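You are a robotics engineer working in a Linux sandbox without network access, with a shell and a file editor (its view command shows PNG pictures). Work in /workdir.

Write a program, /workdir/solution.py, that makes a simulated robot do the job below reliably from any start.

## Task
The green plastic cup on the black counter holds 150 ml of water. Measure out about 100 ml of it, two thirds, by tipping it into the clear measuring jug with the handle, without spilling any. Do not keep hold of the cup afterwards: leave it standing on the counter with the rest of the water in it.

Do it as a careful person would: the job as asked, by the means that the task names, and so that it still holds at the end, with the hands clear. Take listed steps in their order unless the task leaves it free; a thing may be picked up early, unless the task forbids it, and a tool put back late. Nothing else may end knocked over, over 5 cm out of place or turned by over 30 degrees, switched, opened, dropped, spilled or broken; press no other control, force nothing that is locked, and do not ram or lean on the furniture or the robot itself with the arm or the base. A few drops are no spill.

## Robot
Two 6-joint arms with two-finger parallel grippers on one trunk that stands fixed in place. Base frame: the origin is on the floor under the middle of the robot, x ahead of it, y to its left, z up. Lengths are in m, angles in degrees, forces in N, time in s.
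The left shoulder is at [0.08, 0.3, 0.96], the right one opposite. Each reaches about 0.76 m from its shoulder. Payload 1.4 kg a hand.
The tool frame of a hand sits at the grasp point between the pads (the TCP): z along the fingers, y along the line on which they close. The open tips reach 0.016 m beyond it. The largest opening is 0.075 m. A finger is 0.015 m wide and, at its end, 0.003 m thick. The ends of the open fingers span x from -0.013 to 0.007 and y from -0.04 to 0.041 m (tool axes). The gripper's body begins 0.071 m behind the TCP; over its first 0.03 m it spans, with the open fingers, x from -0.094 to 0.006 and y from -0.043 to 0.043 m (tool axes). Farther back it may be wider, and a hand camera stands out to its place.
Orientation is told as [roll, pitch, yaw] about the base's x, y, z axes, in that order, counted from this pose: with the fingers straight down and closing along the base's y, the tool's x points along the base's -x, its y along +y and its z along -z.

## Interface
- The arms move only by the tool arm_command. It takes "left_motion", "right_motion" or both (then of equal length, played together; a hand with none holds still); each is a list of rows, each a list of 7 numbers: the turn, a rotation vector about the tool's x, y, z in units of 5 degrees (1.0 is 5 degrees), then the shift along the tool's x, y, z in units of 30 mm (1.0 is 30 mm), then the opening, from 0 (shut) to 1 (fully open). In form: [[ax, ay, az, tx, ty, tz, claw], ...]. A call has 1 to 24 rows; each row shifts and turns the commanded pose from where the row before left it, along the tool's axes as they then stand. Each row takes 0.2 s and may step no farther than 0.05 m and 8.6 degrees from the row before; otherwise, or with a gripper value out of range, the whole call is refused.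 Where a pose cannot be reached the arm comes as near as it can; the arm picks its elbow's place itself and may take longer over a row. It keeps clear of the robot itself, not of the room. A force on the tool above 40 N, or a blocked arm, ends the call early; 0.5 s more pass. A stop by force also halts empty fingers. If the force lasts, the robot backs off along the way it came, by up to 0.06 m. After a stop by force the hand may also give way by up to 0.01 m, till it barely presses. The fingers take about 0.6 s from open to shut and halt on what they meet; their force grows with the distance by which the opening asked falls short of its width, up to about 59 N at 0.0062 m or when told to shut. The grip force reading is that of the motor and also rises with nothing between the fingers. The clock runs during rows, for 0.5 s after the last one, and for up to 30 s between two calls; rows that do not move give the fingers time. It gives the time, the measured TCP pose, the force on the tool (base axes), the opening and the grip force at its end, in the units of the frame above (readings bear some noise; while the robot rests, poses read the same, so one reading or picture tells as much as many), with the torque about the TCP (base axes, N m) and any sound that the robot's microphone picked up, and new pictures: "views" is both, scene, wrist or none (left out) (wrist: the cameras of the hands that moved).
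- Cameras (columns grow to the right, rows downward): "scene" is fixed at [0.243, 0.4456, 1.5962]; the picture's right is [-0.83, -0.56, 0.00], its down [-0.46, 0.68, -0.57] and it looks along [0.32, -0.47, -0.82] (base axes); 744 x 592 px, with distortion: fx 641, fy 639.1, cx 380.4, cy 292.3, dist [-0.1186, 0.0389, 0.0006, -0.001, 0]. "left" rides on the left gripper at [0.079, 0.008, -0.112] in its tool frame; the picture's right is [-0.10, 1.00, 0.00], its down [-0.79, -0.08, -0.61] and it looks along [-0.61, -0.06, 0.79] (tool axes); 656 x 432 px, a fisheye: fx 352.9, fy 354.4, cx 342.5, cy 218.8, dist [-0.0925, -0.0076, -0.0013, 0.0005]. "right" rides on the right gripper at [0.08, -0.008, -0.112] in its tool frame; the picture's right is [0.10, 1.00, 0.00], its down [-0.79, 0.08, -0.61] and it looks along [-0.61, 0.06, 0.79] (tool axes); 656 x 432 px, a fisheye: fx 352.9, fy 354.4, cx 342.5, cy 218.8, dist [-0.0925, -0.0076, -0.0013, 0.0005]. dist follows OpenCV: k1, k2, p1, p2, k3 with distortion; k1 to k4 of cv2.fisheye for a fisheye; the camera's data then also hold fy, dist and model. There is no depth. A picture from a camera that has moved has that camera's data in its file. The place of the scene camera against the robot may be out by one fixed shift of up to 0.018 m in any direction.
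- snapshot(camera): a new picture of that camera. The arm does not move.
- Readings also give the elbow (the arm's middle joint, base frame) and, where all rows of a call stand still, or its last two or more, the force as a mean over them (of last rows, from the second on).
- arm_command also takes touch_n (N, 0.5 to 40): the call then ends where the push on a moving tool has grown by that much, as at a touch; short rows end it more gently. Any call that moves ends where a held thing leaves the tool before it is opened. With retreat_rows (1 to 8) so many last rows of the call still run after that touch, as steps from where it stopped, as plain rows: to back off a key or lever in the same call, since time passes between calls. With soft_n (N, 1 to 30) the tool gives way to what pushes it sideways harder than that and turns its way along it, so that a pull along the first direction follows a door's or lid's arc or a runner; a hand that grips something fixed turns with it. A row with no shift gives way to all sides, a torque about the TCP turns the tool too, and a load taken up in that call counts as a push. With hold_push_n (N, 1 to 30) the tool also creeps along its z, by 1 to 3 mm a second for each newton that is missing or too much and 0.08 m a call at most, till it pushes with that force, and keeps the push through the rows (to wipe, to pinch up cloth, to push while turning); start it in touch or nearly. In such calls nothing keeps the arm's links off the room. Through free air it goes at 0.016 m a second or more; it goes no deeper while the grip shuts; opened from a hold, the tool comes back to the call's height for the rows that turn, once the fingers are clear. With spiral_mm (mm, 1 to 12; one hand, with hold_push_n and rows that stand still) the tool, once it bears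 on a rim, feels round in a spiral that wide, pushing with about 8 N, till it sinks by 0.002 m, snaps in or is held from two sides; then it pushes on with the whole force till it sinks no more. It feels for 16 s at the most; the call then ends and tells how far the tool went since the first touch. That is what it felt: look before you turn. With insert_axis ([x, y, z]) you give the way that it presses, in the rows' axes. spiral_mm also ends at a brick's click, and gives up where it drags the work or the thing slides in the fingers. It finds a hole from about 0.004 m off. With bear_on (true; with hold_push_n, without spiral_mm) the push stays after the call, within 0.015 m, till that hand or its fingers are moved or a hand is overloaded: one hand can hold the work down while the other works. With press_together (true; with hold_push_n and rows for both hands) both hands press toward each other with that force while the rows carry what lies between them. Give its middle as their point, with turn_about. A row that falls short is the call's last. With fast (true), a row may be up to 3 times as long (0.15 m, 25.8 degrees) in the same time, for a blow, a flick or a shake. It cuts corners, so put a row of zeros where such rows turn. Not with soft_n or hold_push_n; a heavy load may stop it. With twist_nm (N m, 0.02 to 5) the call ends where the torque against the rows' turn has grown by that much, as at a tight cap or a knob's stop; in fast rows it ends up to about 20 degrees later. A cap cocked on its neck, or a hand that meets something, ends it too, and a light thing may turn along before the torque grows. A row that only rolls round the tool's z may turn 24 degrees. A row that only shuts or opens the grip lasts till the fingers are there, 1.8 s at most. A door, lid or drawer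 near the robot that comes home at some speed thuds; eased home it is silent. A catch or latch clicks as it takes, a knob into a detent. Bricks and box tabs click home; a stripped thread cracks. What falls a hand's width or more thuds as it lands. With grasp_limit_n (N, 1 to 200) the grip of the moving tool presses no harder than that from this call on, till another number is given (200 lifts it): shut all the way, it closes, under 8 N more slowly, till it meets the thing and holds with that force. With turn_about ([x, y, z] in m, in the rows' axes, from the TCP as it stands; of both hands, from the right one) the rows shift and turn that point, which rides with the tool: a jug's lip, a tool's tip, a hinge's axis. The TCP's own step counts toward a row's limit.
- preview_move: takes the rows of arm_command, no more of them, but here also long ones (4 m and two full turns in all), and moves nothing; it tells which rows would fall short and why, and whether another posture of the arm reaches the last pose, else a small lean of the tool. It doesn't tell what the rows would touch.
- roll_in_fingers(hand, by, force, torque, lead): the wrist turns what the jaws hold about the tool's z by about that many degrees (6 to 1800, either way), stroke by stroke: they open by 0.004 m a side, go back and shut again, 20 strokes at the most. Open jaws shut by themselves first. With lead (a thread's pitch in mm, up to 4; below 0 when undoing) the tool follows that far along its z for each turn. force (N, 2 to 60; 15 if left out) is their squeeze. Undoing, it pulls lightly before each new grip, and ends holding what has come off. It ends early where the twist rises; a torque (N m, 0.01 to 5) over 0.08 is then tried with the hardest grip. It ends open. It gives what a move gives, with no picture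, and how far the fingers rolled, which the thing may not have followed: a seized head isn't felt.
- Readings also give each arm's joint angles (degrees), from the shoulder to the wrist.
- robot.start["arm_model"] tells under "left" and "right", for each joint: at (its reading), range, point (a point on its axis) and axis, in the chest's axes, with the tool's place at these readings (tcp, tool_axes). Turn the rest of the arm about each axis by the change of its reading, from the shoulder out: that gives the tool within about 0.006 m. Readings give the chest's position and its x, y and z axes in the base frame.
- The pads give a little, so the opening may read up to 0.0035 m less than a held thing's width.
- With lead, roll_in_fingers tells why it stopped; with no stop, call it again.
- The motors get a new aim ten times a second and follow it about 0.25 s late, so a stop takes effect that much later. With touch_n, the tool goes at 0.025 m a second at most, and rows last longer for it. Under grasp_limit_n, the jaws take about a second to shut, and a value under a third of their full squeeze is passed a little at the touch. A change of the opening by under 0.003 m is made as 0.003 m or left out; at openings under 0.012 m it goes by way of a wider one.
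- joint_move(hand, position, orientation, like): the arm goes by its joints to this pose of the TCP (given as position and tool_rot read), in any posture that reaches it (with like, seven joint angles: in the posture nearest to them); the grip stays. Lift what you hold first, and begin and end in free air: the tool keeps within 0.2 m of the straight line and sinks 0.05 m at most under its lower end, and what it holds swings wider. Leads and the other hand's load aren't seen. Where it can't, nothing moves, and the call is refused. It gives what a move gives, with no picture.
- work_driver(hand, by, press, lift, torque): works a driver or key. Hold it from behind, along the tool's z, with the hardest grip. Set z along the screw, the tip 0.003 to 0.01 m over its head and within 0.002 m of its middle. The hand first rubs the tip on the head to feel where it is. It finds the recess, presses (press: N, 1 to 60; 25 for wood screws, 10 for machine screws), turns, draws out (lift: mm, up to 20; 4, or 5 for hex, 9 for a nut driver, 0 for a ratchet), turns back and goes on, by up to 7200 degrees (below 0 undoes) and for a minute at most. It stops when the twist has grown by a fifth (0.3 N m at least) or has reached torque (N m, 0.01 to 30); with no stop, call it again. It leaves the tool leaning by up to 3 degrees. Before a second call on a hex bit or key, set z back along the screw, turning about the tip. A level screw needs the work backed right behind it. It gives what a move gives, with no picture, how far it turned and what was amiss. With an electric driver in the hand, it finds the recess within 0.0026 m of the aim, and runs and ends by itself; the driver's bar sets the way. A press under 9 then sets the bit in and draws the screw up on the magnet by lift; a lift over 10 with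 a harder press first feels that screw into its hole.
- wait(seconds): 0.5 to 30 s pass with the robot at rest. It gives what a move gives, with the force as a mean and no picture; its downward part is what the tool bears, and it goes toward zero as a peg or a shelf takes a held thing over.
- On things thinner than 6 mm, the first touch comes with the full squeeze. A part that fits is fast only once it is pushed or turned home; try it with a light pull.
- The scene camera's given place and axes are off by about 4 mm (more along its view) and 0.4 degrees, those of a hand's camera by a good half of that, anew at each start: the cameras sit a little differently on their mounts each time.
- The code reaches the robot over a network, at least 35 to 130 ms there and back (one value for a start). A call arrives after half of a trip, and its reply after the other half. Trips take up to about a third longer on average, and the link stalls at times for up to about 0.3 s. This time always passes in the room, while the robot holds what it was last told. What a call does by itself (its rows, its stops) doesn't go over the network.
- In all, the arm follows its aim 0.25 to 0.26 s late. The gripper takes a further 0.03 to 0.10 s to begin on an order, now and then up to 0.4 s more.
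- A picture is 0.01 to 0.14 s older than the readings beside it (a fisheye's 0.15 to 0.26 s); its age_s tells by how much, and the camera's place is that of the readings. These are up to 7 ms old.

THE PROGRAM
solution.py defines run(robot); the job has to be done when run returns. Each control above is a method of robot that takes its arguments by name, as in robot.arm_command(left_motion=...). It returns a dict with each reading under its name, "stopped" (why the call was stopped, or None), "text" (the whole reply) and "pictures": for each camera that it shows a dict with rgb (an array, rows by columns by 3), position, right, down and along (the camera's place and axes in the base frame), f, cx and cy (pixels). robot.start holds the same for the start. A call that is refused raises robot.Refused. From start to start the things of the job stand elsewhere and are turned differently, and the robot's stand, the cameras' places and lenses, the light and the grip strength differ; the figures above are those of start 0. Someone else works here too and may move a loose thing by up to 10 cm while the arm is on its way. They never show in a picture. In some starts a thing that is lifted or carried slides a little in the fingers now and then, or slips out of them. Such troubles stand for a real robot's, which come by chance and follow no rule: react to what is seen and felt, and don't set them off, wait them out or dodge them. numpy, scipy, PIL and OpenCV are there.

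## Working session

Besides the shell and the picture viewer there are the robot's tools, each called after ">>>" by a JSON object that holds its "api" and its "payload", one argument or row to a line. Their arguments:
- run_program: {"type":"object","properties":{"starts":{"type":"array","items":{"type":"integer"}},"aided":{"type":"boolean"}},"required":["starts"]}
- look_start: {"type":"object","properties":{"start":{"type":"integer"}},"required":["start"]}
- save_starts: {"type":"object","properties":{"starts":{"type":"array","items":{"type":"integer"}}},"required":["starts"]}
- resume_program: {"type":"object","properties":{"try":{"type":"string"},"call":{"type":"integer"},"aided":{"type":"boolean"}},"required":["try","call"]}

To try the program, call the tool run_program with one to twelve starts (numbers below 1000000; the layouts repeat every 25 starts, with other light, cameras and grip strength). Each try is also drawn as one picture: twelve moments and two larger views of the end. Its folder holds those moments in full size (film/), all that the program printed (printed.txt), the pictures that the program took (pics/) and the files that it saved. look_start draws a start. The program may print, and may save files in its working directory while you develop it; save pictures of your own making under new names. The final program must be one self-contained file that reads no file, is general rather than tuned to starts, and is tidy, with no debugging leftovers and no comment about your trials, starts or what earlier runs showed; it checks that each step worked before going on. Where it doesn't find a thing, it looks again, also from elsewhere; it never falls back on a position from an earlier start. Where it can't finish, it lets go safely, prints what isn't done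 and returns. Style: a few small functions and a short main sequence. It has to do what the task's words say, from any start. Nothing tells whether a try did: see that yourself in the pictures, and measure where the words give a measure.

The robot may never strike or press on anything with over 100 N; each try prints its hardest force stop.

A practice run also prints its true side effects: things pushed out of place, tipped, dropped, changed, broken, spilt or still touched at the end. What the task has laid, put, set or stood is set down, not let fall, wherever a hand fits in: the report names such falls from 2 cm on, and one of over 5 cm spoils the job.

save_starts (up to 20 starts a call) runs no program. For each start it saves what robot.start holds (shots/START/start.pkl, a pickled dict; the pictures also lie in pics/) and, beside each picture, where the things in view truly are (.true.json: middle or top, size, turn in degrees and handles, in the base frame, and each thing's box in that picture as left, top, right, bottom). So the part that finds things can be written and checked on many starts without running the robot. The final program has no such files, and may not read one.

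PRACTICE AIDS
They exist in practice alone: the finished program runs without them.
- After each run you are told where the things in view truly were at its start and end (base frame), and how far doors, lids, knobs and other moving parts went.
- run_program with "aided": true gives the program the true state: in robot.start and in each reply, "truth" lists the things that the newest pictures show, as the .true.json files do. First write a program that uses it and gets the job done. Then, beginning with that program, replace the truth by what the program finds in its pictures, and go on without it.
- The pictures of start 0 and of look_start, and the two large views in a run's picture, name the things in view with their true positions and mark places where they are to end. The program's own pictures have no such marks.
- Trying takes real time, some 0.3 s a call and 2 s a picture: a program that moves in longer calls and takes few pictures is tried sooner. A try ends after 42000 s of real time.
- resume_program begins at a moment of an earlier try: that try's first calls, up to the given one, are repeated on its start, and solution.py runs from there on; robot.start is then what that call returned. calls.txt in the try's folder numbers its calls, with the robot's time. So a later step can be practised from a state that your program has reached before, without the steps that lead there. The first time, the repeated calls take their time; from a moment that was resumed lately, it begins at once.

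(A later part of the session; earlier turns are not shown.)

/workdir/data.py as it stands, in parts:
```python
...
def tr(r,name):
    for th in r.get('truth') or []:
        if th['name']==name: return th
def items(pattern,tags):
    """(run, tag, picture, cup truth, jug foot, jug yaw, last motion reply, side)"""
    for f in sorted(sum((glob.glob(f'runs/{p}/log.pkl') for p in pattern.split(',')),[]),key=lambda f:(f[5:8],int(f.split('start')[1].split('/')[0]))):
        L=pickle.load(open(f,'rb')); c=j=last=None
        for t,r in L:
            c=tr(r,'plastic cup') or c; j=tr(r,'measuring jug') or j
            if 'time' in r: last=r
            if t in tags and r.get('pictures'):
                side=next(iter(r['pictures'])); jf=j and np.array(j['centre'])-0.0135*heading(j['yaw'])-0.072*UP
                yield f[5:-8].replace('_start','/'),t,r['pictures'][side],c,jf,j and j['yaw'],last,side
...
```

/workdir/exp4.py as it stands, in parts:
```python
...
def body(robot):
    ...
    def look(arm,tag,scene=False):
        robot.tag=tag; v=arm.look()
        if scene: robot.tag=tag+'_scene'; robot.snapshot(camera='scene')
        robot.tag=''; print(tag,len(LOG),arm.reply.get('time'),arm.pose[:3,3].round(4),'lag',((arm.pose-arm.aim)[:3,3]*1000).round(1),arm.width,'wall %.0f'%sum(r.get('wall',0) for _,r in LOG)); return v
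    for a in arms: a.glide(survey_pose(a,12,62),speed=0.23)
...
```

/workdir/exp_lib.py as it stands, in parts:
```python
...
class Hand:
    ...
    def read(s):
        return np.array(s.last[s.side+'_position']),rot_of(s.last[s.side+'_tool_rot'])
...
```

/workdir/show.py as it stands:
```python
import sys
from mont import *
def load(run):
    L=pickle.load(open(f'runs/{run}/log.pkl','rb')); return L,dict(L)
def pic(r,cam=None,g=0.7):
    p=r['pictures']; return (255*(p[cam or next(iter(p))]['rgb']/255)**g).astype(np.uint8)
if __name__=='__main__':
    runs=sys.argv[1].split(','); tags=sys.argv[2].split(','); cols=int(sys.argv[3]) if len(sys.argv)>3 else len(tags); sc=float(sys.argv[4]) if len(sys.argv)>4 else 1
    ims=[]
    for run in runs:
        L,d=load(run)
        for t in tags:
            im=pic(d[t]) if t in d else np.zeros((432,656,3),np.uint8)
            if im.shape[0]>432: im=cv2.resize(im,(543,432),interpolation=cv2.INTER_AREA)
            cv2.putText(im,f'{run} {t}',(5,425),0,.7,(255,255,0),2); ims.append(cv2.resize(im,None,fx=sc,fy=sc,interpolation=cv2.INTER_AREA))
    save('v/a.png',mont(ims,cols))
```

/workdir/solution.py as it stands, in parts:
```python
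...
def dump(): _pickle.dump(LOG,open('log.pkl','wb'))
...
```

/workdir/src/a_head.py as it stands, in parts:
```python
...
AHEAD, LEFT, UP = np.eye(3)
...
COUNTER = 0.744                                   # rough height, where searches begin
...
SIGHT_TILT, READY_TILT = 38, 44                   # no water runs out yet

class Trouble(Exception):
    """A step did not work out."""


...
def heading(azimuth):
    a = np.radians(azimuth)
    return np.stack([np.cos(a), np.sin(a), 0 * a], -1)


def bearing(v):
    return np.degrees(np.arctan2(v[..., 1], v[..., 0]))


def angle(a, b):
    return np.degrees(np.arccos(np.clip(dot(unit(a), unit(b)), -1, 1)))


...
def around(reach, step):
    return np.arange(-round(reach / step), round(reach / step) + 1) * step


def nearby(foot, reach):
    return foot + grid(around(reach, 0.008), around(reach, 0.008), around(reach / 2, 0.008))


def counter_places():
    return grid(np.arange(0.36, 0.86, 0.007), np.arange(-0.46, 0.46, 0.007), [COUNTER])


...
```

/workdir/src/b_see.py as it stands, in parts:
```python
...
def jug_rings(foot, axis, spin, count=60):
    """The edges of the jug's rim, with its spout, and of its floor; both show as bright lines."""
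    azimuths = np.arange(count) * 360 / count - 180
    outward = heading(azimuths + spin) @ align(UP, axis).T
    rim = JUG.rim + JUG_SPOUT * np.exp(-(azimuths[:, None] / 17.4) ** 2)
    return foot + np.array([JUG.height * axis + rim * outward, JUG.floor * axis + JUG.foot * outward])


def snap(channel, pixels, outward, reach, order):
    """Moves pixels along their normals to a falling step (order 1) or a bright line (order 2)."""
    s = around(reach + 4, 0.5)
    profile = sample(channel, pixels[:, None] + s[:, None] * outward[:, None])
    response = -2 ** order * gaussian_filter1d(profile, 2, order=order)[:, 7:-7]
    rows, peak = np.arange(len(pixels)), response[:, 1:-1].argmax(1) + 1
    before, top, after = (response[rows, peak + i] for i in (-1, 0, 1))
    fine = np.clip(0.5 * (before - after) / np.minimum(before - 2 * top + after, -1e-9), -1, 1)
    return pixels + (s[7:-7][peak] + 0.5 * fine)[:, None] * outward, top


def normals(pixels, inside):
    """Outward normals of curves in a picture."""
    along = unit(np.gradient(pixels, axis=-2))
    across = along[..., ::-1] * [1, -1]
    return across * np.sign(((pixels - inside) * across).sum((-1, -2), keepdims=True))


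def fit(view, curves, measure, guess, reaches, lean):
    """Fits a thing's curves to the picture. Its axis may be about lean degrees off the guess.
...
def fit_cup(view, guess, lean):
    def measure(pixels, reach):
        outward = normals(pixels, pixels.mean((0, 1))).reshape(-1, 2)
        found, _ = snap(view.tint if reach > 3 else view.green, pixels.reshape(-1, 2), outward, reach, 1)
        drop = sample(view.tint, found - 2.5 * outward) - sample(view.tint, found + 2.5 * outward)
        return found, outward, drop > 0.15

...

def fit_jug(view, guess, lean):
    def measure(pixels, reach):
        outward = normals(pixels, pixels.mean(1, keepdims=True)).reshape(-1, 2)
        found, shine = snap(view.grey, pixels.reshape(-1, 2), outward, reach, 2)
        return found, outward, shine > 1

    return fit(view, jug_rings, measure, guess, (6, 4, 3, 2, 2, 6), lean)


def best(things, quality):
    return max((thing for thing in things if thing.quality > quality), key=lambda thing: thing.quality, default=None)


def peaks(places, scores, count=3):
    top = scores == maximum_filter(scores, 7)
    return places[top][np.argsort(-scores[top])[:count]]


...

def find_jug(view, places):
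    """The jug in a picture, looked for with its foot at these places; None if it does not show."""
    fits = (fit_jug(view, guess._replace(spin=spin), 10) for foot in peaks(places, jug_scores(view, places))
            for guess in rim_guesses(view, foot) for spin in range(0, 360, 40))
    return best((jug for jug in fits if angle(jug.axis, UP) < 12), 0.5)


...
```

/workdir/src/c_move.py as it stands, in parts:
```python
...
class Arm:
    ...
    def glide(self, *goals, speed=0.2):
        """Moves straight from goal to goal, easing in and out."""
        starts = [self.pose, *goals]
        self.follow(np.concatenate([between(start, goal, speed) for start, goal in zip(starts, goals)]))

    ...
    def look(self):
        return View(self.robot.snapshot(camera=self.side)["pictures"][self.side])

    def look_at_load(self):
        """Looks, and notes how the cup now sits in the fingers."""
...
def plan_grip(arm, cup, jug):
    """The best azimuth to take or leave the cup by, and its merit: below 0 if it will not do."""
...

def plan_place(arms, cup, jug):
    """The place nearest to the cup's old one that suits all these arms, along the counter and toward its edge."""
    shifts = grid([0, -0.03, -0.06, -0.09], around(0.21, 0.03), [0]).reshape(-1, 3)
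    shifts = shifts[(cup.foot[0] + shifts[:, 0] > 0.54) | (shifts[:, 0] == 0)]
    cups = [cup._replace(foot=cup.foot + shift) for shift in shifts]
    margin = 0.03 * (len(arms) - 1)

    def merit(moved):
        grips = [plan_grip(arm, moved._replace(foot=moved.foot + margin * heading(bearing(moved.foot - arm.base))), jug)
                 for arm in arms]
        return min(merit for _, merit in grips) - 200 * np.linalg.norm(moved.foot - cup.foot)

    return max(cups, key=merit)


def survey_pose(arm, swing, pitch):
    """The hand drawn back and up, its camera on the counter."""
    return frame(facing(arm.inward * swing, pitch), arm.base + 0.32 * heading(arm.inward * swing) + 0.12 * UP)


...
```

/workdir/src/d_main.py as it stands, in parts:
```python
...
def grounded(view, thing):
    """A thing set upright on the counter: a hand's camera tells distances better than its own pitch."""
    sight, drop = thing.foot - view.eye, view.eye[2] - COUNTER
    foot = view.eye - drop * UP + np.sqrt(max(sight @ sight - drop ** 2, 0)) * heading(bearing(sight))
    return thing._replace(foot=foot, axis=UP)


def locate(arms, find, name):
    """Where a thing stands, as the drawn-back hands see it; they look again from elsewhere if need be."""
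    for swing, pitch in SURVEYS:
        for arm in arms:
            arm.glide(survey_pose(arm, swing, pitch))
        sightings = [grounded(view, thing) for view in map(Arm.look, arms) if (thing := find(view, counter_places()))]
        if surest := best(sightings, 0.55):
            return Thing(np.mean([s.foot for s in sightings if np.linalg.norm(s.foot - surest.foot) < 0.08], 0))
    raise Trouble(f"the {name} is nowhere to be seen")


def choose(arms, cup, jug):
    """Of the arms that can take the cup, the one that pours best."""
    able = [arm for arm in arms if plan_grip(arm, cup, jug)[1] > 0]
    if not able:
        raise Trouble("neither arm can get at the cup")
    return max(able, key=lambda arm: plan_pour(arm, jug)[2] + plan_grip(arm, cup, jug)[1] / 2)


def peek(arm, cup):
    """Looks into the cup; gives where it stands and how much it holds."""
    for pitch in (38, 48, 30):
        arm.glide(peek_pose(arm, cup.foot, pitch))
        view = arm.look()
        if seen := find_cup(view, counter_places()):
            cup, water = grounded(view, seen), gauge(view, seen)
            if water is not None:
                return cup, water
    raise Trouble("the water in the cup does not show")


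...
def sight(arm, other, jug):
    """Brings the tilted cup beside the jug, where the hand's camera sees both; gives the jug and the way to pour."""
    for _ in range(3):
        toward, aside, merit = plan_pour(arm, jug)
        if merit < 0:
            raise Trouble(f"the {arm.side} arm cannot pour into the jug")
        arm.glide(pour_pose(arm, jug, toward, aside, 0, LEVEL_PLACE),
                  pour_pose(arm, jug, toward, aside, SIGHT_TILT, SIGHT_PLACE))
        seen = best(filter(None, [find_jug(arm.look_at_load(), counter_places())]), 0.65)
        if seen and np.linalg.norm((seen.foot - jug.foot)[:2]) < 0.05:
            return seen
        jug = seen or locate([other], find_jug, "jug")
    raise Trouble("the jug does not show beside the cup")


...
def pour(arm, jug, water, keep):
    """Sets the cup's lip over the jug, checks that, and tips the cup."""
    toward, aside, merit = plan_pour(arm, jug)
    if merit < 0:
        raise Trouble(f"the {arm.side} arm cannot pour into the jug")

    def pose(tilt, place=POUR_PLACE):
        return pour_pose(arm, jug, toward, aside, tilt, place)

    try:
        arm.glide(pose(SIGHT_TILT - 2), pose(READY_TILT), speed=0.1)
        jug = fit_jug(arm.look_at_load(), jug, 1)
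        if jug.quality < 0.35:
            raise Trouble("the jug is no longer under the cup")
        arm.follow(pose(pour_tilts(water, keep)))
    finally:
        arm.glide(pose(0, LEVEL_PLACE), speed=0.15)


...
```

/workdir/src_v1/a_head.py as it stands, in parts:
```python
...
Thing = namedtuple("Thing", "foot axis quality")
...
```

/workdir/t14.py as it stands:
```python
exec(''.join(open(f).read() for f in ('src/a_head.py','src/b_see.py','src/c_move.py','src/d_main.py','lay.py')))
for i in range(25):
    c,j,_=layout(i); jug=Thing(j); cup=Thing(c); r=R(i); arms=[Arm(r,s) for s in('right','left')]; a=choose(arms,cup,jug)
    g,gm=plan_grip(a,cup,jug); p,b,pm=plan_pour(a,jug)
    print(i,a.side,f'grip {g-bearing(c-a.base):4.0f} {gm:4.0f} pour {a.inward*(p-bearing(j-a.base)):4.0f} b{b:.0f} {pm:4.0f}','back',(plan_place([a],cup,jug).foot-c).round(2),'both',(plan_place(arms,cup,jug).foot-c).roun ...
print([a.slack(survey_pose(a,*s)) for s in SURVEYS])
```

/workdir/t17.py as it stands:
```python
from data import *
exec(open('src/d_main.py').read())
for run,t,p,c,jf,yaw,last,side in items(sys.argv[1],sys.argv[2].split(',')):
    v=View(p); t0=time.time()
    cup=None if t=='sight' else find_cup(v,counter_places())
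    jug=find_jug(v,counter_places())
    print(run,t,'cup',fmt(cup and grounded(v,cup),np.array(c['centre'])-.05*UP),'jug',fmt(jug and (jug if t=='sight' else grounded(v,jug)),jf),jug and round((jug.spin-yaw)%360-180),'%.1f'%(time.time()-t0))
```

```bash
cd /workdir; python - <<'E'
s=open('src/b_see.py').read()
s=s.replace(s[s.index('def fit_jug'):s.index('def best')],'''def fit_jug(view, guess, lean):
    def measure(pixels, reach):
        outward = normals(pixels, pixels.mean(1, keepdims=True))
        rim, floor = (snap(view.grey, pixels[i], outward[i], reach, order) for i, order in enumerate(orders))
        return np.r_[rim[0], floor[0]], outward.reshape(-1, 2), np.r_[rim[1], floor[1]] > 1

    orders = 2, 2 if np.linalg.norm(guess.foot - view.eye) < 0.35 else 1      # from afar the floor is a mere disc
    return fit(view, jug_rings, measure, guess, (6, 4, 3, 2, 2, 6), lean)


''').replace('def peaks(places, scores, count=3)','def peaks(places, scores, count=4)')
open('src/b_see.py','w').write(s)
h=open('src/a_head.py').read()
h=h.replace('around(reach / 2, 0.008))','around(min(reach, 0.024), 0.008))')
open('src/a_head.py','w').write(h)
m=open('src/c_move.py').read()
m=m.replace(m[m.index('def plan_place'):m.index('def survey_pose')],'''def plan_place(arms, cup, jug):
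    """The place nearest to the cup's old one, in line with the jug, that suits all these arms."""
    def moved(shift):
        return cup._replace(foot=cup.foot + shift * heading(bearing(jug.foot - cup.foot)))

    def merit(shift):
        shifts = [shift] if len(arms) == 1 else [shift - 0.03, shift, shift + 0.02]
        return min(50, *(plan_grip(arm, moved(s), jug)[1] for arm in arms for s in shifts)) - 100 * abs(shift)

    return moved(max(np.arange(-0.06, 0.22, 0.015), key=merit))


''')
open('src/c_move.py','w').write(m)
d=open('src/d_main.py').read()
d=d.replace('(38, 48, 30)','(38, 32, 42)').replace('find_jug(arm.look_at_load(), counter_places())','find_jug(arm.look_at_load(), nearby(jug.foot, 0.12))')
open('src/d_main.py','w').write(d)
E
sed -i "s/jug=find_jug(v,counter_places())/jug=find_jug(v,nearby(jf+[.02,-.03,0],.12) if t=='sight' else counter_places())/" t17.py
export OMP_NUM_THREADS=1; python t17.py '008*,009*' survey_right,sight > o1.txt & python t17.py '008*,009*' survey_left > o2.txt;python t14.py | sed 's/np.float64//g' | cut -c1-130; wait; sort -k2,2 -s o1.txt o2.txt | sed 's/\[0. 0.\] //g; s/cup.*jug//'
```

```text
0 left grip    0  100 pour   74 b60   46 back [0. 0. 0.] both [0. 0. 0.] [(100.0), (100.0)] [(23.0), (24.0), (23.0)]
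1 right grip    0  100 pour   78 b80  -15 back [0. 0. 0.] both [-0.03  0.08  0.  ] [(100.0), (86.0)] [(23.0), (21.0), (23.0)]
2 right grip    0   99 pour   80 b60   47 back [0. 0. 0.] both [0. 0. 0.] [(99.0), (-1.0)] [(24.0), (24.0), (24.0)]
3 left grip    0  100 pour   80 b60   47 back [0. 0. 0.] both [0. 0. 0.] [(88.0), (100.0)] [(23.0), (18.0), (23.0)]
4 right grip    0  100 pour   78 b72   19 back [0. 0. 0.] both [-0.01  0.16  0.  ] [(100.0), (88.0)] [(24.0), (24.0), (24.0)]
5 right grip    0  100 pour   80 b60   47 back [0. 0. 0.] both [-0.03  0.12  0.  ] [(94.0), (49.0)] [(24.0), (24.0), (24.0)]
6 right grip    0  100 pour   76 b60   44 back [0. 0. 0.] both [0. 0. 0.] [(100.0), (-1.0)] [(24.0), (24.0), (23.0)]
7 right grip    0  100 pour   74 b64   35 back [0. 0. 0.] both [0.   0.09 0.  ] [(91.0), (50.0)] [(24.0), (24.0), (24.0)]
8 left grip    0  100 pour   80 b60   47 back [0. 0. 0.] both [0. 0. 0.] [(100.0), (100.0)] [(23.0), (-8.0), (23.0)]
9 left grip    4   98 pour   80 b60   47 back [0. 0. 0.] both [0. 0. 0.] [(100.0), (98.0)] [(23.0), (-1.0), (23.0)]
10 left grip    0  100 pour   80 b60   47 back [0. 0. 0.] both [0. 0. 0.] [(90.0), (100.0)] [(23.0), (24.0), (23.0)]
11 right grip    0  100 pour   80 b60   47 back [0. 0. 0.] both [-0.01  0.09  0.  ] [(95.0), (52.0)] [(24.0), (25.0), (24.0)]
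12 left grip    0  100 pour   80 b60   47 back [0. 0. 0.] both [0. 0. 0.] [(100.0), (100.0)] [(23.0), (4.0), (23.0)]
13 left grip    0  100 pour   80 b60   47 back [0. 0. 0.] both [0. 0. 0.] [(100.0), (100.0)] [(23.0), (-9.0), (23.0)]
14 left grip    0  100 pour   80 b60   47 back [0. 0. 0.] both [0. 0. 0.] [(86.0), (100.0)] [(23.0), (19.0), (23.0)]
15 right grip    0  100 pour   76 b60   43 back [0. 0. 0.] both [0.   0.01 0.  ] [(100.0), (58.0)] [(24.0), (25.0), (24.0)]
16 left grip    0  100 pour   80 b60   47 back [0. 0. 0.] both [-0.    0.01  0.  ] [(95.0), (100.0)] [(23.0), (-24.0), (23.0)]
17 left grip    0  100 pour   80 b60   47 back [0. 0. 0.] both [0. 0. 0.] [(93.0), (100.0)] [(24.0), (24.0), (23.0)]
18 right grip   24   59 pour   78 b60   47 back [0. 0. 0.] both [0. 0. 0.] [(59.0), (-1.0)] [(24.0), (24.0), (23.0)]
19 left grip    0  100 pour   80 b60   47 back [0. 0. 0.] both [0. 0. 0.] [(100.0), (100.0)] [(23.0), (4.0), (23.0)]
20 left grip   24   88 pour   80 b60   47 back [0. 0. 0.] both [0. 0. 0.] [(100.0), (88.0)] [(23.0), (7.0), (23.0)]
21 left grip    0  100 pour   74 b60   46 back [0. 0. 0.] both [0. 0. 0.] [(100.0), (100.0)] [(23.0), (4.0), (23.0)]
22 left grip    0   99 pour   80 b60   47 back [0. 0. 0.] both [-0.01  0.03  0.  ] [(100.0), (96.0)] [(23.0), (-32.0), (23.0)]
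23 left grip    0  100 pour   80 b60   47 back [0. 0. 0.] both [0. 0. 0.] [(100.0), (100.0)] [(24.0), (24.0), (23.0)]
24 right grip    0   98 pour   80 b60   47 back [0. 0. 0.] both [-0.01  0.03  0.  ] [(85.0), (29.0)] [(25.0), (25.0), (24.0)]
[(11.089261374112397), (23.77157595375371), (0.8399106828378677)]
008/0 sight  [ -1   9 -13] [ 3.3 -1.3] q0.69 -15 5.3
008/5 sight  [13 24 17] [-3.1 -4.6] q0.58 3 5.4
009/3 sight  [ 6 -2 -1] [-0.2  0.7] q0.72 1 5.2
009/4 sight  [ 4 14  8] [-0.4 -2.6] q0.75 0 5.6
009/6 sight  [10 -2  9] [-2.4  1.6] q0.62 0 5.8
009/7 sight  [ 7  4 11] [-2.4 -4. ] q0.58 -60 5.9
009/12 sight  [-11 -10 -14] [3.7 1.5] q0.73 0 5.4
009/15 sight  [  1 -14   6] [0.2 3.2] q0.71 0 5.9
009/18 sight  [12 14 18] [-2.2 -2.4] q0.67 -4 6.1
009/20 sight  [ 11 -11  11] [-2.6  2. ] q0.72 -13 5.8
009/22 sight  [8 2 3] [-1.3 -0.7] q0.69 28 5.8
009/24 sight  [ 4 24 14] [-0.8 -4.4] q0.68 -22 5.4
009/34 sight  [  0   8 -10] [ 1.  -2.4] q0.74 0 5.2
008/0 survey_left  [16  3  0] q0.66 71 6.0
008/5 survey_left  [14  1  0] q0.82 5 5.8
009/1 survey_left  [11  0  0] q0.74 4 5.8
009/3 survey_left  [14  0  0] q0.68 94 5.8
009/4 survey_left  [  7 -11   0] q0.57 0 6.0
009/6 survey_left  [ 11 -15   0] q0.66 93 5.6
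009/7 survey_left  [-11 -13   0] q0.65 -6 6.3
009/12 survey_left  [-2 -1  0] q0.63 74 6.1
009/15 survey_left  [  1 -10   0] q0.68 26 6.3
009/18 survey_left  none None 6.6
009/20 survey_left  [ 3 -8  0] q0.77 1 5.9
009/22 survey_left  [ 3 15  0] q0.71 2 6.1
009/24 survey_left  [ 7 -9  0] q0.78 -4 5.7
009/34 survey_left  [11  4  0] q0.71 89 5.8
008/0 survey_right  [22 -3  0] q0.74 -117 5.8
008/5 survey_right  [19 -3  0] q0.75 -3 5.8
009/1 survey_right  [18 10  0] q0.73 -3 5.5
009/3 survey_right  [ 5 13  0] q0.79 160 6.2
009/4 survey_right  [6 7 0] q0.77 6 6.2
009/6 survey_right  [12  8  0] q0.62 3 6.2
009/7 survey_right  [15 -4  0] q0.61 9 6.5
009/12 survey_right  [13  6  0] q0.72 -5 5.7
009/15 survey_right  [ 5 -1  0] q0.57 44 6.3
009/18 survey_right  [ 18 -17   0] q0.65 -167 6.2
009/20 survey_right  [-10  18   0] q0.86 4 6.3
009/22 survey_right  [ 221 -229    0] q0.62 -42 6.6
009/24 survey_right  [23 -4  0] q0.77 -5 5.8
009/34 survey_right  [11 -7  0] q0.78 2 5.9
```

```bash
cd /workdir; python - <<'E'
s=open('src/b_see.py').read()
s=s.replace(s[s.index('def fit_jug'):s.index('def best')],'''def fit_jug(view, guess, lean, floor_edge):
    """The rim shows as a line; the floor's edge does so only up close, and as a step from afar."""
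    def measure(pixels, reach):
        outward = normals(pixels, pixels.mean(1, keepdims=True))
        rim, floor = (snap(view.grey, pixels[i], outward[i], reach, edge) for i, edge in enumerate((LINE, floor_edge)))
        return np.r_[rim[0], floor[0]], outward.reshape(-1, 2), np.r_[rim[1], floor[1]] > 1

    return fit(view, jug_rings, measure, guess, (6, 4, 3, 2, 2, 6), lean)


''')
s=s.replace('def find_jug(view, places):','def find_jug(view, places, floor_edge=STEP):').replace('guess._replace(spin=spin), 10)','guess._replace(spin=spin), 10, floor_edge)')
s=s.replace('if angle(jug.axis, UP) < 12), 0.5)','if angle(jug.axis, UP) < 12 and abs(jug.foot[2] - COUNTER) < 0.07), 0.55)')
s=s.replace('''def snap(channel, pixels, outward, reach, order):
    """Moves pixels along their normals to a falling step (order 1) or a bright line (order 2)."""''','''def snap(channel, pixels, outward, reach, edge):
    """Moves pixels along their normals to a falling step or a bright line; also gives how strong that is."""''').replace('-2 ** order * gaussian_filter1d(profile, 2, order=order)','-2 ** edge * gaussian_filter1d(profile, 2, order=edge)').replace('outward, reach, 1)','outward, reach, STEP)')
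s=s.replace('"""The edges of the jug\'s rim, with its spout, and of its floor; both show as bright lines."""','"""The jug\'s rim, with its spout, and the edge of its floor."""')
open('src/b_see.py','w').write(s)
h=open('src/a_head.py').read()
h=h.replace('''

class Trouble''','''STEP, LINE = 1, 2                                 # kinds of edge, by the derivative that finds them


class Trouble''')
open('src/a_head.py','w').write(h)
d=open('src/d_main.py').read()
d=d.replace('best(filter(None, [find_jug(arm.look_at_load(), nearby(jug.foot, 0.12))]), 0.65)','find_jug(arm.look_at_load(), nearby(jug.foot, 0.12), LINE)').replace('fit_jug(arm.look_at_load(), jug, 1)','fit_jug(arm.look_at_load(), jug, 1, LINE)').replace('best(sightings, 0.55)','best(sightings, 0)')
open('src/d_main.py','w').write(d)
E
cat > dev_wrap.py <<'E'

# ---- dev
import pickle as _pickle, time as _time, os as _os, sys as _sys, re as _re
LOG=[]
class Logged:
    def __init__(s,robot): s._r=robot; s.start=robot.start; s.Refused=robot.Refused; LOG.append(('start',robot.start))
    def __getattr__(s,name):
        f=getattr(s._r,name)
        def g(**k):
            fr=_sys._getframe(1); st=[]
            while fr: st.append(fr.f_code.co_name); fr=fr.f_back
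            tag=next((n for n in st if n in ('locate','peek','let_go','take','lift','sight','pour','touch_down','put_down')),'run')
            if tag=='touch_down' and DEV_TOUCH: k['views']='wrist'
            t=_time.time(); r=f(**k); r['wall']=_time.time()-t; r['args']=k; LOG.append((tag,r)); return r
        return g
NOTES=[]
def _spy(name,show=None):
    f=globals()[name]
    def g(*a,**k):
        r=f(*a,**k); NOTES.append((name,len(LOG),[x for x in a if isinstance(x,(Thing,float,int))],r if not isinstance(r,View) else None))
        if show: show(a,r)
        return r
    globals()[name]=g
DEV_TOUCH=False
for _n in ('find_cup','find_jug','gauge','locate','sight','plan_pour'): _spy(_n)
_run=run
def run(robot):
    try: _run(Logged(robot))
    finally: _pickle.dump(LOG,open('log.pkl','wb')); _pickle.dump([(n,i,[tuple(x) if isinstance(x,Thing) else x for x in a],tuple(r) if isinstance(r,Thing) else r) for n,i,a,r in NOTES],open('notes.pkl','wb'))
E
cat > exp5.py <<'E'

DEV_TOUCH=True
LEEWAY=95
PROFILES=[(3,72,3),(4,74,2),(5,78,1),(2,72,2)]
def _start(robot): 
    return _os.getcwd()
_run2=run
def run(robot):
    global PROFILE
    key=round(robot.start['left_position'][0]*1e4)+round(robot.start['right_position'][1]*1e4)*7
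    PROFILE=PROFILES[KEYS.get(key,0)]; print('profile',PROFILE)
    _run2(robot)
def pour_tilts(water,keep):
    step,peak,hold=PROFILE
    n=int(round((peak-READY_TILT)/step))
    return np.r_[np.linspace(READY_TILT,peak,n+1)[1:],[peak]*hold,np.arange(peak-8,29,-8)]
E
cat > mk.py <<'E'
import sys,pickle
def keys(starts,vals):
    K={}
    for s,v in zip(starts,vals):
        st=pickle.load(open(f'shots/{s}/start.pkl','rb')); K[round(st['left_position'][0]*1e4)+round(st['right_position'][1]*1e4)*7]=v
    assert len(K)==len(starts); return K
def build(*extra,tail=''):
    open('solution.py','w').write(''.join(open(f).read() for f in ('src/a_head.py','src/b_see.py','src/c_move.py','src/d_main.py',*extra))+tail)
if __name__=='__main__': build(*sys.argv[1:])
E
python - <<'E'
from mk import *
S=[0,3,8,12,2,5,11,15]
build('dev_wrap.py','exp5.py',tail=f'KEYS={keys(S,[0,1,2,3]*2)}\n')
for r,s in (('008_start0',0),('009_start3',3)):
    st=pickle.load(open(f'runs/{r}/log.pkl','rb'))[0][1]; sh=pickle.load(open(f'shots/{s}/start.pkl','rb')); print(st['left_position'],sh['left_position'],st['right_position'],sh['right_position'])
E
python -c "import solution"; python --version; sed -i "s/jug=find_jug(v,nearby(jf+\[.02,-.03,0\],.12) if t=='sight' else counter_places())/jug=find_jug(v,nearby(jf+[.02,-.03,0],.12),LINE) if t=='sight' else find_jug(v,counter_places())/" t17.py; export OMP_NUM_THREADS=1; python t17.py '008*,009*' sight > o1.txt & python t17.py '009_start22,009_start18' survey_left,survey_right > o2.txt; wait; cat o1.txt o2.txt | sed 's/\[0. 0.\] //g; s/cup.*jug//'
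```

```text
[0.394, 0.3016, 0.8895] [0.394, 0.3016, 0.8895] [0.3972, -0.2997, 0.8845] [0.3972, -0.2997, 0.8845]
[0.3974, 0.3017, 0.885] [0.3974, 0.3017, 0.885] [0.3977, -0.3007, 0.8844] [0.3977, -0.3007, 0.8844]
Python 3.13.15
008/0 sight  [ -4  12 -11] [ 3.8 -1.8] q0.84 1 5.3
008/5 sight  [12 20 18] [-2.8 -3.5] q0.72 -2 5.1
009/3 sight  [4 1 0] [0.3 0.1] q0.78 0 5.1
009/4 sight  [ 3 10  9] [-0.2 -1.9] q0.93 1 4.5
009/6 sight  [11  0  8] [-2.7  1.2] q0.82 1 4.5
009/7 sight  [8 6 8] [-0.8 -1. ] q0.77 -2 4.8
009/12 sight  [-14  -7 -12] [4.4 1. ] q0.77 -1 4.9
009/15 sight  [  0 -11   7] [0.3 2.5] q0.89 0 4.7
009/18 sight  [13 16 17] [-2.5 -2.7] q0.85 -4 4.6
009/20 sight  [ 9 -8 13] [-2.2  1.4] q0.85 2 4.5
009/22 sight  [5 5 5] [-0.7 -1.1] q0.76 1 4.3
009/24 sight  [ 4 21 15] [-0.7 -3.6] q0.94 -6 4.5
009/34 sight  [-1 11 -9] [ 1.3 -3.1] q0.82 0 4.4
009/18 survey_right  [ 18 -17   0] q0.65 -167 5.6
009/18 survey_left  none None 5.8
009/22 survey_right  [ 221 -229    0] q0.62 -42 5.6
009/22 survey_left  [ 3 15  0] q0.71 2 5.0
```

```bash
cd /workdir; python - <<'E'
d=open('src/d_main.py').read()
d=d.replace(d[d.index('def locate'):d.index('def choose')],'''def locate(arms, find, name):
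    """Where a thing stands. The drawn-back hands look from one place after another till two views agree."""
    sightings = alike = []
    for swing, pitch in SURVEYS:
        for arm in arms:
            arm.glide(survey_pose(arm, swing, pitch))
            view = arm.look()
            if thing := find(view, counter_places()):
                sightings.append(grounded(view, thing))
        groups = [[b for b in sightings if np.linalg.norm(a.foot - b.foot) < 0.07] for a in sightings]
        alike = max(groups, key=lambda group: sum(thing.quality for thing in group), default=[])
        if len(alike) > 1:
            break
    if not alike:
        raise Trouble(f"the {name} is nowhere to be seen")
    return Thing(np.mean([thing.foot for thing in alike], 0))


''').replace('sightings = alike = []','sightings = []')
open('src/d_main.py','w').write(d)
from mk import *
S=[0,3,8,12,2,5,11,15]
build('dev_wrap.py','exp5.py',tail=f'KEYS={keys(S,[0,1,2,3]*2)}\n')
E
python -c "import solution"
```

```text
(no output)
```

>>> {"api": "run_program", "payload": {
  "starts": [0,3,8,12,2,5,11,15],
  "aided": true
}}

```text
start 0: the program ran to its end; ended at 129 s after 58 calls; force stops 0; side effects: none; picture: runs/010_start0/film.png
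truly, at the start (base frame, m): plastic cup middle [0.558, -0.107, 0.794], turned 71.0 degrees; measuring jug middle [0.666, 0.145, 0.816], turned -122.0 degrees; spare pump head middle [0.822, 0.299, 0.895], slid to -0.0 (shut 0.0, open 0.011); spare pump middle [0.83, 0.3, 0.813], turned -82.0 degrees; clear spare bottle middle [0.83, 0.3, 0.805], turned -82.0 degrees
truly, at the end (base frame, m): plastic cup middle [0.558, -0.111, 0.794], turned 84.0 degrees; measuring jug middle [0.666, 0.145, 0.816], turned -122.0 degrees
truly, parts that move: spare pump head slides from 0 (shut) to 11 (open) mm: -0 at the start, -0 to -0 on the way, -0 at the end; top vanity unit drawer slides from 0 (shut) to 415 (open) mm: 0 at the start, 0 to 0 on the way, 0 at the end; second vanity unit drawer slides from 0 (shut) to 415 (open) mm: 0 at the start, 0 to 0 on the way, 0 at the end; left cleaning cupboard door turns from 0 (shut) to 108 (open) degrees: 0 at the start, 0 to 0 on the way, 0 at the end
profile (3, 72, 3)
Poured 88 ml; 62 ml are left in the cup.

start 3: the program ran to its end; ended at 108 s after 54 calls; force stops 0; side effects: none; picture: runs/010_start3/film.png
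truly, at the start (base frame, m): plastic cup middle [0.516, -0.165, 0.794], turned -87.0 degrees; measuring jug middle [0.629, 0.211, 0.816], turned -16.0 degrees; spare pump head middle [0.772, 0.349, 0.895], slid to -0.0 (shut 0.0, open 0.011); spare pump middle [0.78, 0.35, 0.813], turned -82.0 degrees; clear spare bottle middle [0.78, 0.35, 0.805], turned -82.0 degrees; sponge middle [0.78, -0.24, 0.76]; top vanity unit drawer middle [0.708, 0.165, 0.632], slid to 0.0 (shut 0.0, open 0.415); scrubbing brush middle [0.827, -0.35, 0.786], turned 5.0 degrees
truly, at the end (base frame, m): plastic cup middle [0.519, -0.169, 0.794], turned -83.0 degrees; measuring jug middle [0.629, 0.211, 0.816], turned -16.0 degrees
truly, parts that move: spare pump head slides from 0 (shut) to 11 (open) mm: -0 at the start, -0 to -0 on the way, -0 at the end; top vanity unit drawer slides from 0 (shut) to 415 (open) mm: 0 at the start, 0 to 0 on the way, 0 at the end; left cleaning cupboard door turns from 0 (shut) to 108 (open) degrees: 0 at the start, 0 to 0 on the way, 0 at the end
profile (4, 74, 2)
Poured 91 ml; 62 ml are left in the cup.

start 8: the program ran to its end; ended at 108 s after 53 calls; force stops 0; side effects: none; picture: runs/010_start8/film.png
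truly, at the start (base frame, m): plastic cup middle [0.577, -0.142, 0.794], turned 97.0 degrees; measuring jug middle [0.559, 0.146, 0.816], turned -150.0 degrees; spare pump head middle [0.772, 0.399, 0.895], slid to -0.0 (shut 0.0, open 0.011); spare pump middle [0.78, 0.4, 0.813], turned -82.0 degrees; clear spare bottle middle [0.78, 0.4, 0.805], turned -82.0 degrees; top vanity unit drawer middle [0.708, 0.215, 0.632], slid to 0.0 (shut 0.0, open 0.415); sponge middle [0.78, -0.19, 0.76]; scrubbing brush middle [0.827, -0.3, 0.786], turned 5.0 degrees; funnel middle [0.8, 0.17, 0.783], turned 70.0 degrees
truly, at the end (base frame, m): plastic cup middle [0.578, -0.146, 0.794], turned 94.0 degrees; measuring jug middle [0.559, 0.146, 0.816], turned -150.0 degrees
truly, parts that move: spare pump head slides from 0 (shut) to 11 (open) mm: -0 at the start, -0 to -0 on the way, -0 at the end; top vanity unit drawer slides from 0 (shut) to 415 (open) mm: 0 at the start, 0 to 0 on the way, 0 at the end; left cleaning cupboard door turns from 0 (shut) to 108 (open) degrees: 0 at the start, 0 to 0 on the way, 0 at the end
profile (5, 78, 1)
Poured 106 ml; 45 ml are left in the cup.

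start 12: the program ran to its end; ended at 109 s after 54 calls; force stops 0; side effects: none; picture: runs/010_start12/film.png
truly, at the start (base frame, m): plastic cup middle [0.557, -0.145, 0.794], turned 50.0 degrees; measuring jug middle [0.671, 0.27, 0.816], turned 130.0 degrees; spare pump head middle [0.822, 0.349, 0.895], slid to -0.0 (shut 0.0, open 0.011); spare pump middle [0.83, 0.35, 0.813], turned -82.0 degrees
truly, at the end (base frame, m): plastic cup middle [0.561, -0.147, 0.794], turned 53.0 degrees; measuring jug middle [0.671, 0.27, 0.816], turned 130.0 degrees
truly, parts that move: spare pump head slides from 0 (shut) to 11 (open) mm: -0 at the start, -0 to -0 on the way, -0 at the end; top vanity unit drawer slides from 0 (shut) to 415 (open) mm: 0 at the start, 0 to 0 on the way, 0 at the end; left cleaning cupboard door turns from 0 (shut) to 108 (open) degrees: 0 at the start, 0 to 0 on the way, 0 at the end
profile (2, 72, 2)
Poured 84 ml; 67 ml are left in the cup.

start 2: the program ran to its end; ended at 106 s after 53 calls; force stops 0; side effects: none; picture: runs/010_start2/film.png
truly, at the start (base frame, m): plastic cup middle [0.61, -0.227, 0.794], turned -16.0 degrees; measuring jug middle [0.599, -0.01, 0.816], turned 71.0 degrees; spare pump head middle [0.772, 0.299, 0.895], slid to -0.0 (shut 0.0, open 0.011); spare pump middle [0.78, 0.3, 0.813], turned -82.0 degrees; clear spare bottle middle [0.78, 0.3, 0.805], turned -82.0 degrees; sponge middle [0.78, -0.29, 0.76]; top vanity unit drawer middle [0.708, 0.115, 0.632], slid to 0.0 (shut 0.0, open 0.415); toothbrush middle [0.82, -0.19, 0.752], turned -10.0 degrees; scrubbing brush middle [0.827, -0.4, 0.786], turned 5.0 degrees
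truly, at the end (base frame, m): plastic cup middle [0.61, -0.227, 0.794], turned -30.0 degrees; measuring jug middle [0.599, -0.01, 0.816], turned 71.0 degrees; spare pump head middle [0.772, 0.299, 0.895], slid to -0.0 (shut 0.0, open 0.011)
truly, parts that move: spare pump head slides from 0 (shut) to 11 (open) mm: -0 at the start, -0 to -0 on the way, -0 at the end; top vanity unit drawer slides from 0 (shut) to 415 (open) mm: 0 at the start, 0 to 0 on the way, 0 at the end; left cleaning cupboard door turns from 0 (shut) to 108 (open) degrees: 0 at the start, 0 to 0 on the way, 0 at the end
profile (3, 72, 3)
Poured 90 ml; 61 ml are left in the cup.

start 5: the program ran to its end; ended at 103 s after 54 calls; force stops 0; side effects: none; picture: runs/010_start5/film.png
truly, at the start (base frame, m): plastic cup middle [0.624, -0.249, 0.794], turned -108.0 degrees; measuring jug middle [0.541, 0.07, 0.816], turned 77.0 degrees; spare pump head middle [0.772, 0.349, 0.895], slid to -0.0 (shut 0.0, open 0.011); spare pump middle [0.78, 0.35, 0.813], turned -82.0 degrees; clear spare bottle middle [0.78, 0.35, 0.805], turned -82.0 degrees; sponge middle [0.78, -0.24, 0.76]; top vanity unit drawer middle [0.708, 0.165, 0.632], slid to 0.0 (shut 0.0, open 0.415); scrubbing brush middle [0.827, -0.35, 0.786], turned 5.0 degrees
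truly, at the end (base frame, m): plastic cup middle [0.63, -0.249, 0.794], turned -107.0 degrees; measuring jug middle [0.541, 0.07, 0.816], turned 77.0 degrees
truly, parts that move: spare pump head slides from 0 (shut) to 11 (open) mm: -0 at the start, -0 to -0 on the way, -0 at the end; top vanity unit drawer slides from 0 (shut) to 415 (open) mm: 0 at the start, 0 to 0 on the way, 0 at the end; left cleaning cupboard door turns from 0 (shut) to 108 (open) degrees: 0 at the start, 0 to 0 on the way, 0 at the end
profile (4, 74, 2)
Poured 99 ml; 54 ml are left in the cup.

start 11: the program ran to its end; ended at 103 s after 52 calls; force stops 0; side effects: none; picture: runs/010_start11/film.png
truly, at the start (base frame, m): plastic cup middle [0.603, -0.226, 0.794], turned -118.0 degrees; measuring jug middle [0.572, 0.058, 0.816], turned 19.0 degrees; spare pump head middle [0.772, 0.399, 0.895], slid to -0.0 (shut 0.0, open 0.011); spare pump middle [0.78, 0.4, 0.813], turned -82.0 degrees; clear spare bottle middle [0.78, 0.4, 0.805], turned -82.0 degrees; top vanity unit drawer middle [0.708, 0.215, 0.632], slid to 0.0 (shut 0.0, open 0.415); sponge middle [0.78, -0.19, 0.76]; scrubbing brush middle [0.827, -0.3, 0.786], turned 5.0 degrees; funnel middle [0.8, 0.17, 0.783], turned 70.0 degrees
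truly, at the end (base frame, m): plastic cup middle [0.607, -0.229, 0.794], turned -120.0 degrees; measuring jug middle [0.572, 0.058, 0.816], turned 19.0 degrees
truly, parts that move: spare pump head slides from 0 (shut) to 11 (open) mm: -0 at the start, -0 to -0 on the way, -0 at the end; top vanity unit drawer slides from 0 (shut) to 415 (open) mm: 0 at the start, 0 to 0 on the way, 0 at the end; left cleaning cupboard door turns from 0 (shut) to 108 (open) degrees: 0 at the start, 0 to 0 on the way, 0 at the end
profile (5, 78, 1)
Poured 106 ml; 45 ml are left in the cup.

start 15: the program ran to its end; ended at 119 s after 57 calls; force stops 0; side effects: none; picture: runs/010_start15/film.png
truly, at the start (base frame, m): plastic cup middle [0.585, -0.167, 0.794], turned 32.0 degrees; measuring jug middle [0.612, 0.043, 0.816], turned 108.0 degrees; spare pump head middle [0.772, 0.349, 0.895], slid to -0.0 (shut 0.0, open 0.011); spare pump middle [0.78, 0.35, 0.813], turned -82.0 degrees; clear spare bottle middle [0.78, 0.35, 0.805], turned -82.0 degrees; sponge middle [0.78, -0.24, 0.76]; top vanity unit drawer middle [0.708, 0.165, 0.632], slid to 0.0 (shut 0.0, open 0.415); scrubbing brush middle [0.827, -0.35, 0.786], turned 5.0 degrees
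truly, at the end (base frame, m): plastic cup middle [0.585, -0.166, 0.794], turned 33.0 degrees; measuring jug middle [0.612, 0.043, 0.816], turned 108.0 degrees
truly, parts that move: spare pump head slides from 0 (shut) to 11 (open) mm: -0 at the start, -0 to -0 on the way, -0 at the end; top vanity unit drawer slides from 0 (shut) to 415 (open) mm: 0 at the start, 0 to 0 on the way, 0 at the end; left cleaning cupboard door turns from 0 (shut) to 108 (open) degrees: 0 at the start, 0 to 0 on the way, 0 at the end
profile (2, 72, 2)
Poured 87 ml; 64 ml are left in the cup.
```

```bash
cd /workdir; cat > ana.py <<'E'
from data import *
exec(open('src/d_main.py').read())
def runs(pattern): return sorted(sum((glob.glob(f'runs/{p}/log.pkl') for p in pattern.split(',')),[]),key=lambda f:(f[5:8],int(f.split('start')[1].split('/')[0])))
def get(f): return pickle.load(open(f,'rb')),pickle.load(open(f.replace('log.pkl','notes.pkl'),'rb'))
def name(f): return f[5:-8].replace('_start','/')
def sidem(r): return next(k[:-7] for k in r['args'] if k.endswith('_motion'))
if __name__=='__main__':
  for f in runs(sys.argv[1]):
    L,N=get(f); print('==',name(f),'wall %.0f'%sum(r.get('wall',0) for _,r in L))
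    print(' ',' '.join(f"{L[i-1][0]}:{n[5:]}={r and round(r[3],2)}" for n,i,a,r in N if n.startswith('find')))
    print('  gauge',[r and round(r,1) for n,i,a,r in N if n=='gauge'],'plan',[np.round(r).astype(int).tolist() for n,i,a,r in N if n=='plan_pour'][-1])
    print('  touch',' '.join('%.1f/%.1f/%s'%(1000*(r[sidem(r)+'_position'][2]-.744),1000*((tr(r,'plastic cup') or {'centre':[0,0,0]})['centre'][2]-.794),(tr(r,'plastic cup')or{}).get('tilt')) for t,r in L if t=='touch_down'))
    print('  tilts',[(t,(tr(r,'plastic cup')or{}).get('tilt')) for t,r in L if t in('lift','sight','pour','put_down') and r.get('pictures')])
E
python ana.py '010*'
```

```text
== 010/0 wall 2408
  locate:cup=0.96 locate:cup=0.96 locate:jug=0.68 locate:jug=0.64 peek:cup=0.93 take:cup=0.73 take:cup=0.78 take:cup=0.6 take:cup=None lift:cup=0.59 sight:cup=None sight:jug=None locate:jug=0.7 locate:jug=0.59 sight:cup=None sight:jug=0.82 pour:cup=0.44 put_down:cup=0.59 locate:cup=0.96 locate:cup=0.97 locate:jug=0.6 locate:jug=0.56 peek:cup=0.88
  gauge [np.float64(150.8), np.float64(62.5)] plan [-89, 60, 42]
  touch 59.0/17.0/1 53.2/11.0/1 51.6/10.0/1 48.3/6.0/1 43.2/2.0/1 42.4/0.0/1
  tilts [('lift', 4), ('sight', 34), ('sight', 37), ('pour', 44), ('put_down', 2)]
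== 010/2 wall 2312
  locate:cup=0.91 locate:cup=0.97 locate:jug=0.72 locate:jug=0.78 peek:cup=0.83 take:cup=0.79 take:cup=0.74 take:cup=0.6 take:cup=None lift:cup=0.41 sight:cup=0.71 sight:jug=0.85 pour:cup=0.6 put_down:cup=0.43 locate:cup=0.92 locate:cup=0.97 locate:jug=0.59 locate:jug=0.62 peek:cup=0.92
  gauge [np.float64(150.8), np.float64(61.1)] plan [106, 60, 47]
  touch 59.4/16.0/1 54.7/12.0/1 50.6/7.0/1 46.6/4.0/1 43.5/0.0/1 42.8/0.0/0 42.8/0.0/0
  tilts [('lift', 4), ('sight', 37), ('pour', 44), ('put_down', 2)]
== 010/3 wall 2317
  locate:cup=0.97 locate:cup=0.91 locate:jug=0.78 locate:jug=0.71 peek:cup=0.82 take:cup=0.81 take:cup=0.78 take:cup=0.6 take:cup=None lift:cup=0.48 sight:cup=0.61 sight:jug=0.71 pour:cup=0.72 put_down:cup=0.51 locate:cup=0.96 locate:cup=0.85 locate:jug=0.64 locate:jug=0.57 peek:cup=0.82
  gauge [np.float64(152.3), np.float64(61.8)] plan [-88, 60, 47]
  touch 75.5/22.0/1 72.3/18.0/1 65.9/12.0/1 62.7/9.0/1 58.3/4.0/1 54.3/0.0/1 54.3/0.0/0 53.9/0.0/1
  tilts [('lift', 2), ('sight', 40), ('pour', 45), ('put_down', 1)]
== 010/5 wall 2286
  locate:cup=0.89 locate:cup=0.98 locate:jug=0.74 locate:jug=0.82 peek:cup=0.76 take:cup=0.82 take:cup=0.86 take:cup=0.49 take:cup=None lift:cup=0.48 sight:cup=0.7 sight:jug=0.78 pour:cup=0.58 put_down:cup=None locate:cup=0.88 locate:cup=0.98 locate:jug=0.67 locate:jug=0.69 peek:cup=0.74
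  gauge [np.float64(152.3), np.float64(53.8)] plan [116, 60, 47]
  touch 85.2/23.0/0 81.6/19.0/0 78.0/15.0/0 72.7/10.0/0 67.5/5.0/0 64.1/1.0/0 63.0/0.0/0 62.7/0.0/0
  tilts [('lift', 5), ('sight', 41), ('pour', 46), ('put_down', 1)]
== 010/8 wall 2381
  locate:cup=0.94 locate:cup=0.97 locate:jug=0.68 locate:jug=0.7 peek:cup=0.9 take:cup=0.81 take:cup=0.77 take:cup=0.7 take:cup=None lift:cup=0.68 sight:cup=0.5 sight:jug=0.82 pour:cup=0.72 put_down:cup=0.69 locate:cup=0.97 locate:cup=0.97 locate:jug=0.6 locate:jug=0.63 peek:cup=0.9
  gauge [np.float64(151.6), np.float64(45.3)] plan [-96, 60, 47]
  touch 90.8/21.0/1 85.0/15.0/1 79.9/10.0/1 75.1/5.0/1 70.8/1.0/1 70.1/0.0/1 70.0/0.0/1
  tilts [('lift', 4), ('sight', 34), ('pour', 44), ('put_down', 1)]
== 010/11 wall 2362
  locate:cup=0.93 locate:cup=0.94 locate:jug=0.73 locate:jug=0.66 peek:cup=0.9 take:cup=0.76 take:cup=0.69 take:cup=0.5 take:cup=None lift:cup=0.47 sight:cup=None sight:jug=0.92 pour:cup=0.52 put_down:cup=None locate:cup=0.89 locate:cup=0.94 locate:jug=0.61 locate:jug=0.62 peek:cup=0.9
  gauge [np.float64(151.6), np.float64(45.3)] plan [115, 60, 47]
  touch 61.5/15.0/1 57.9/11.0/1 53.7/7.0/1 49.2/2.0/1 47.3/1.0/1 47.2/0.0/1
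  tilts [('lift', 7), ('sight', 45), ('pour', 47), ('put_down', 1)]
== 010/12 wall 2350
  locate:cup=0.9 locate:cup=0.88 locate:jug=0.76 locate:jug=0.63 peek:cup=0.75 take:cup=0.77 take:cup=0.77 take:cup=0.69 take:cup=0.41 lift:cup=0.61 sight:cup=0.55 sight:jug=0.78 pour:cup=0.75 put_down:cup=0.67 locate:cup=0.94 locate:cup=0.83 locate:jug=0.6 locate:jug=0.58 peek:cup=0.74
  gauge [np.float64(150.8), np.float64(66.5)] plan [-83, 60, 47]
  touch 52.4/20.0/1 49.0/16.0/2 44.8/12.0/2 41.5/9.0/2 35.7/3.0/1 33.3/0.0/1 32.6/0.0/1 32.2/0.0/0
  tilts [('lift', 2), ('sight', 36), ('pour', 44), ('put_down', 1)]
== 010/15 wall 2631
  locate:cup=0.94 locate:cup=0.98 locate:jug=0.6 locate:jug=0.72 peek:cup=0.96 take:cup=0.82 take:cup=0.72 take:cup=0.62 take:cup=None lift:cup=0.43 sight:cup=0.61 sight:jug=0.84 pour:cup=0.64 put_down:cup=0.53 locate:cup=0.95 locate:cup=0.98 locate:jug=None locate:jug=0.62 locate:jug=0.68 locate:jug=0.66 peek:cup=0.92
  gauge [np.float64(150.8), np.float64(63.8)] plan [-106, 60, 47]
  touch 81.8/18.0/0 76.0/12.0/1 72.3/9.0/1 68.2/5.0/1 64.4/1.0/1 63.4/0.0/0 63.4/0.0/0
  tilts [('lift', 4), ('sight', 41), ('pour', 46), ('put_down', 2)]
```

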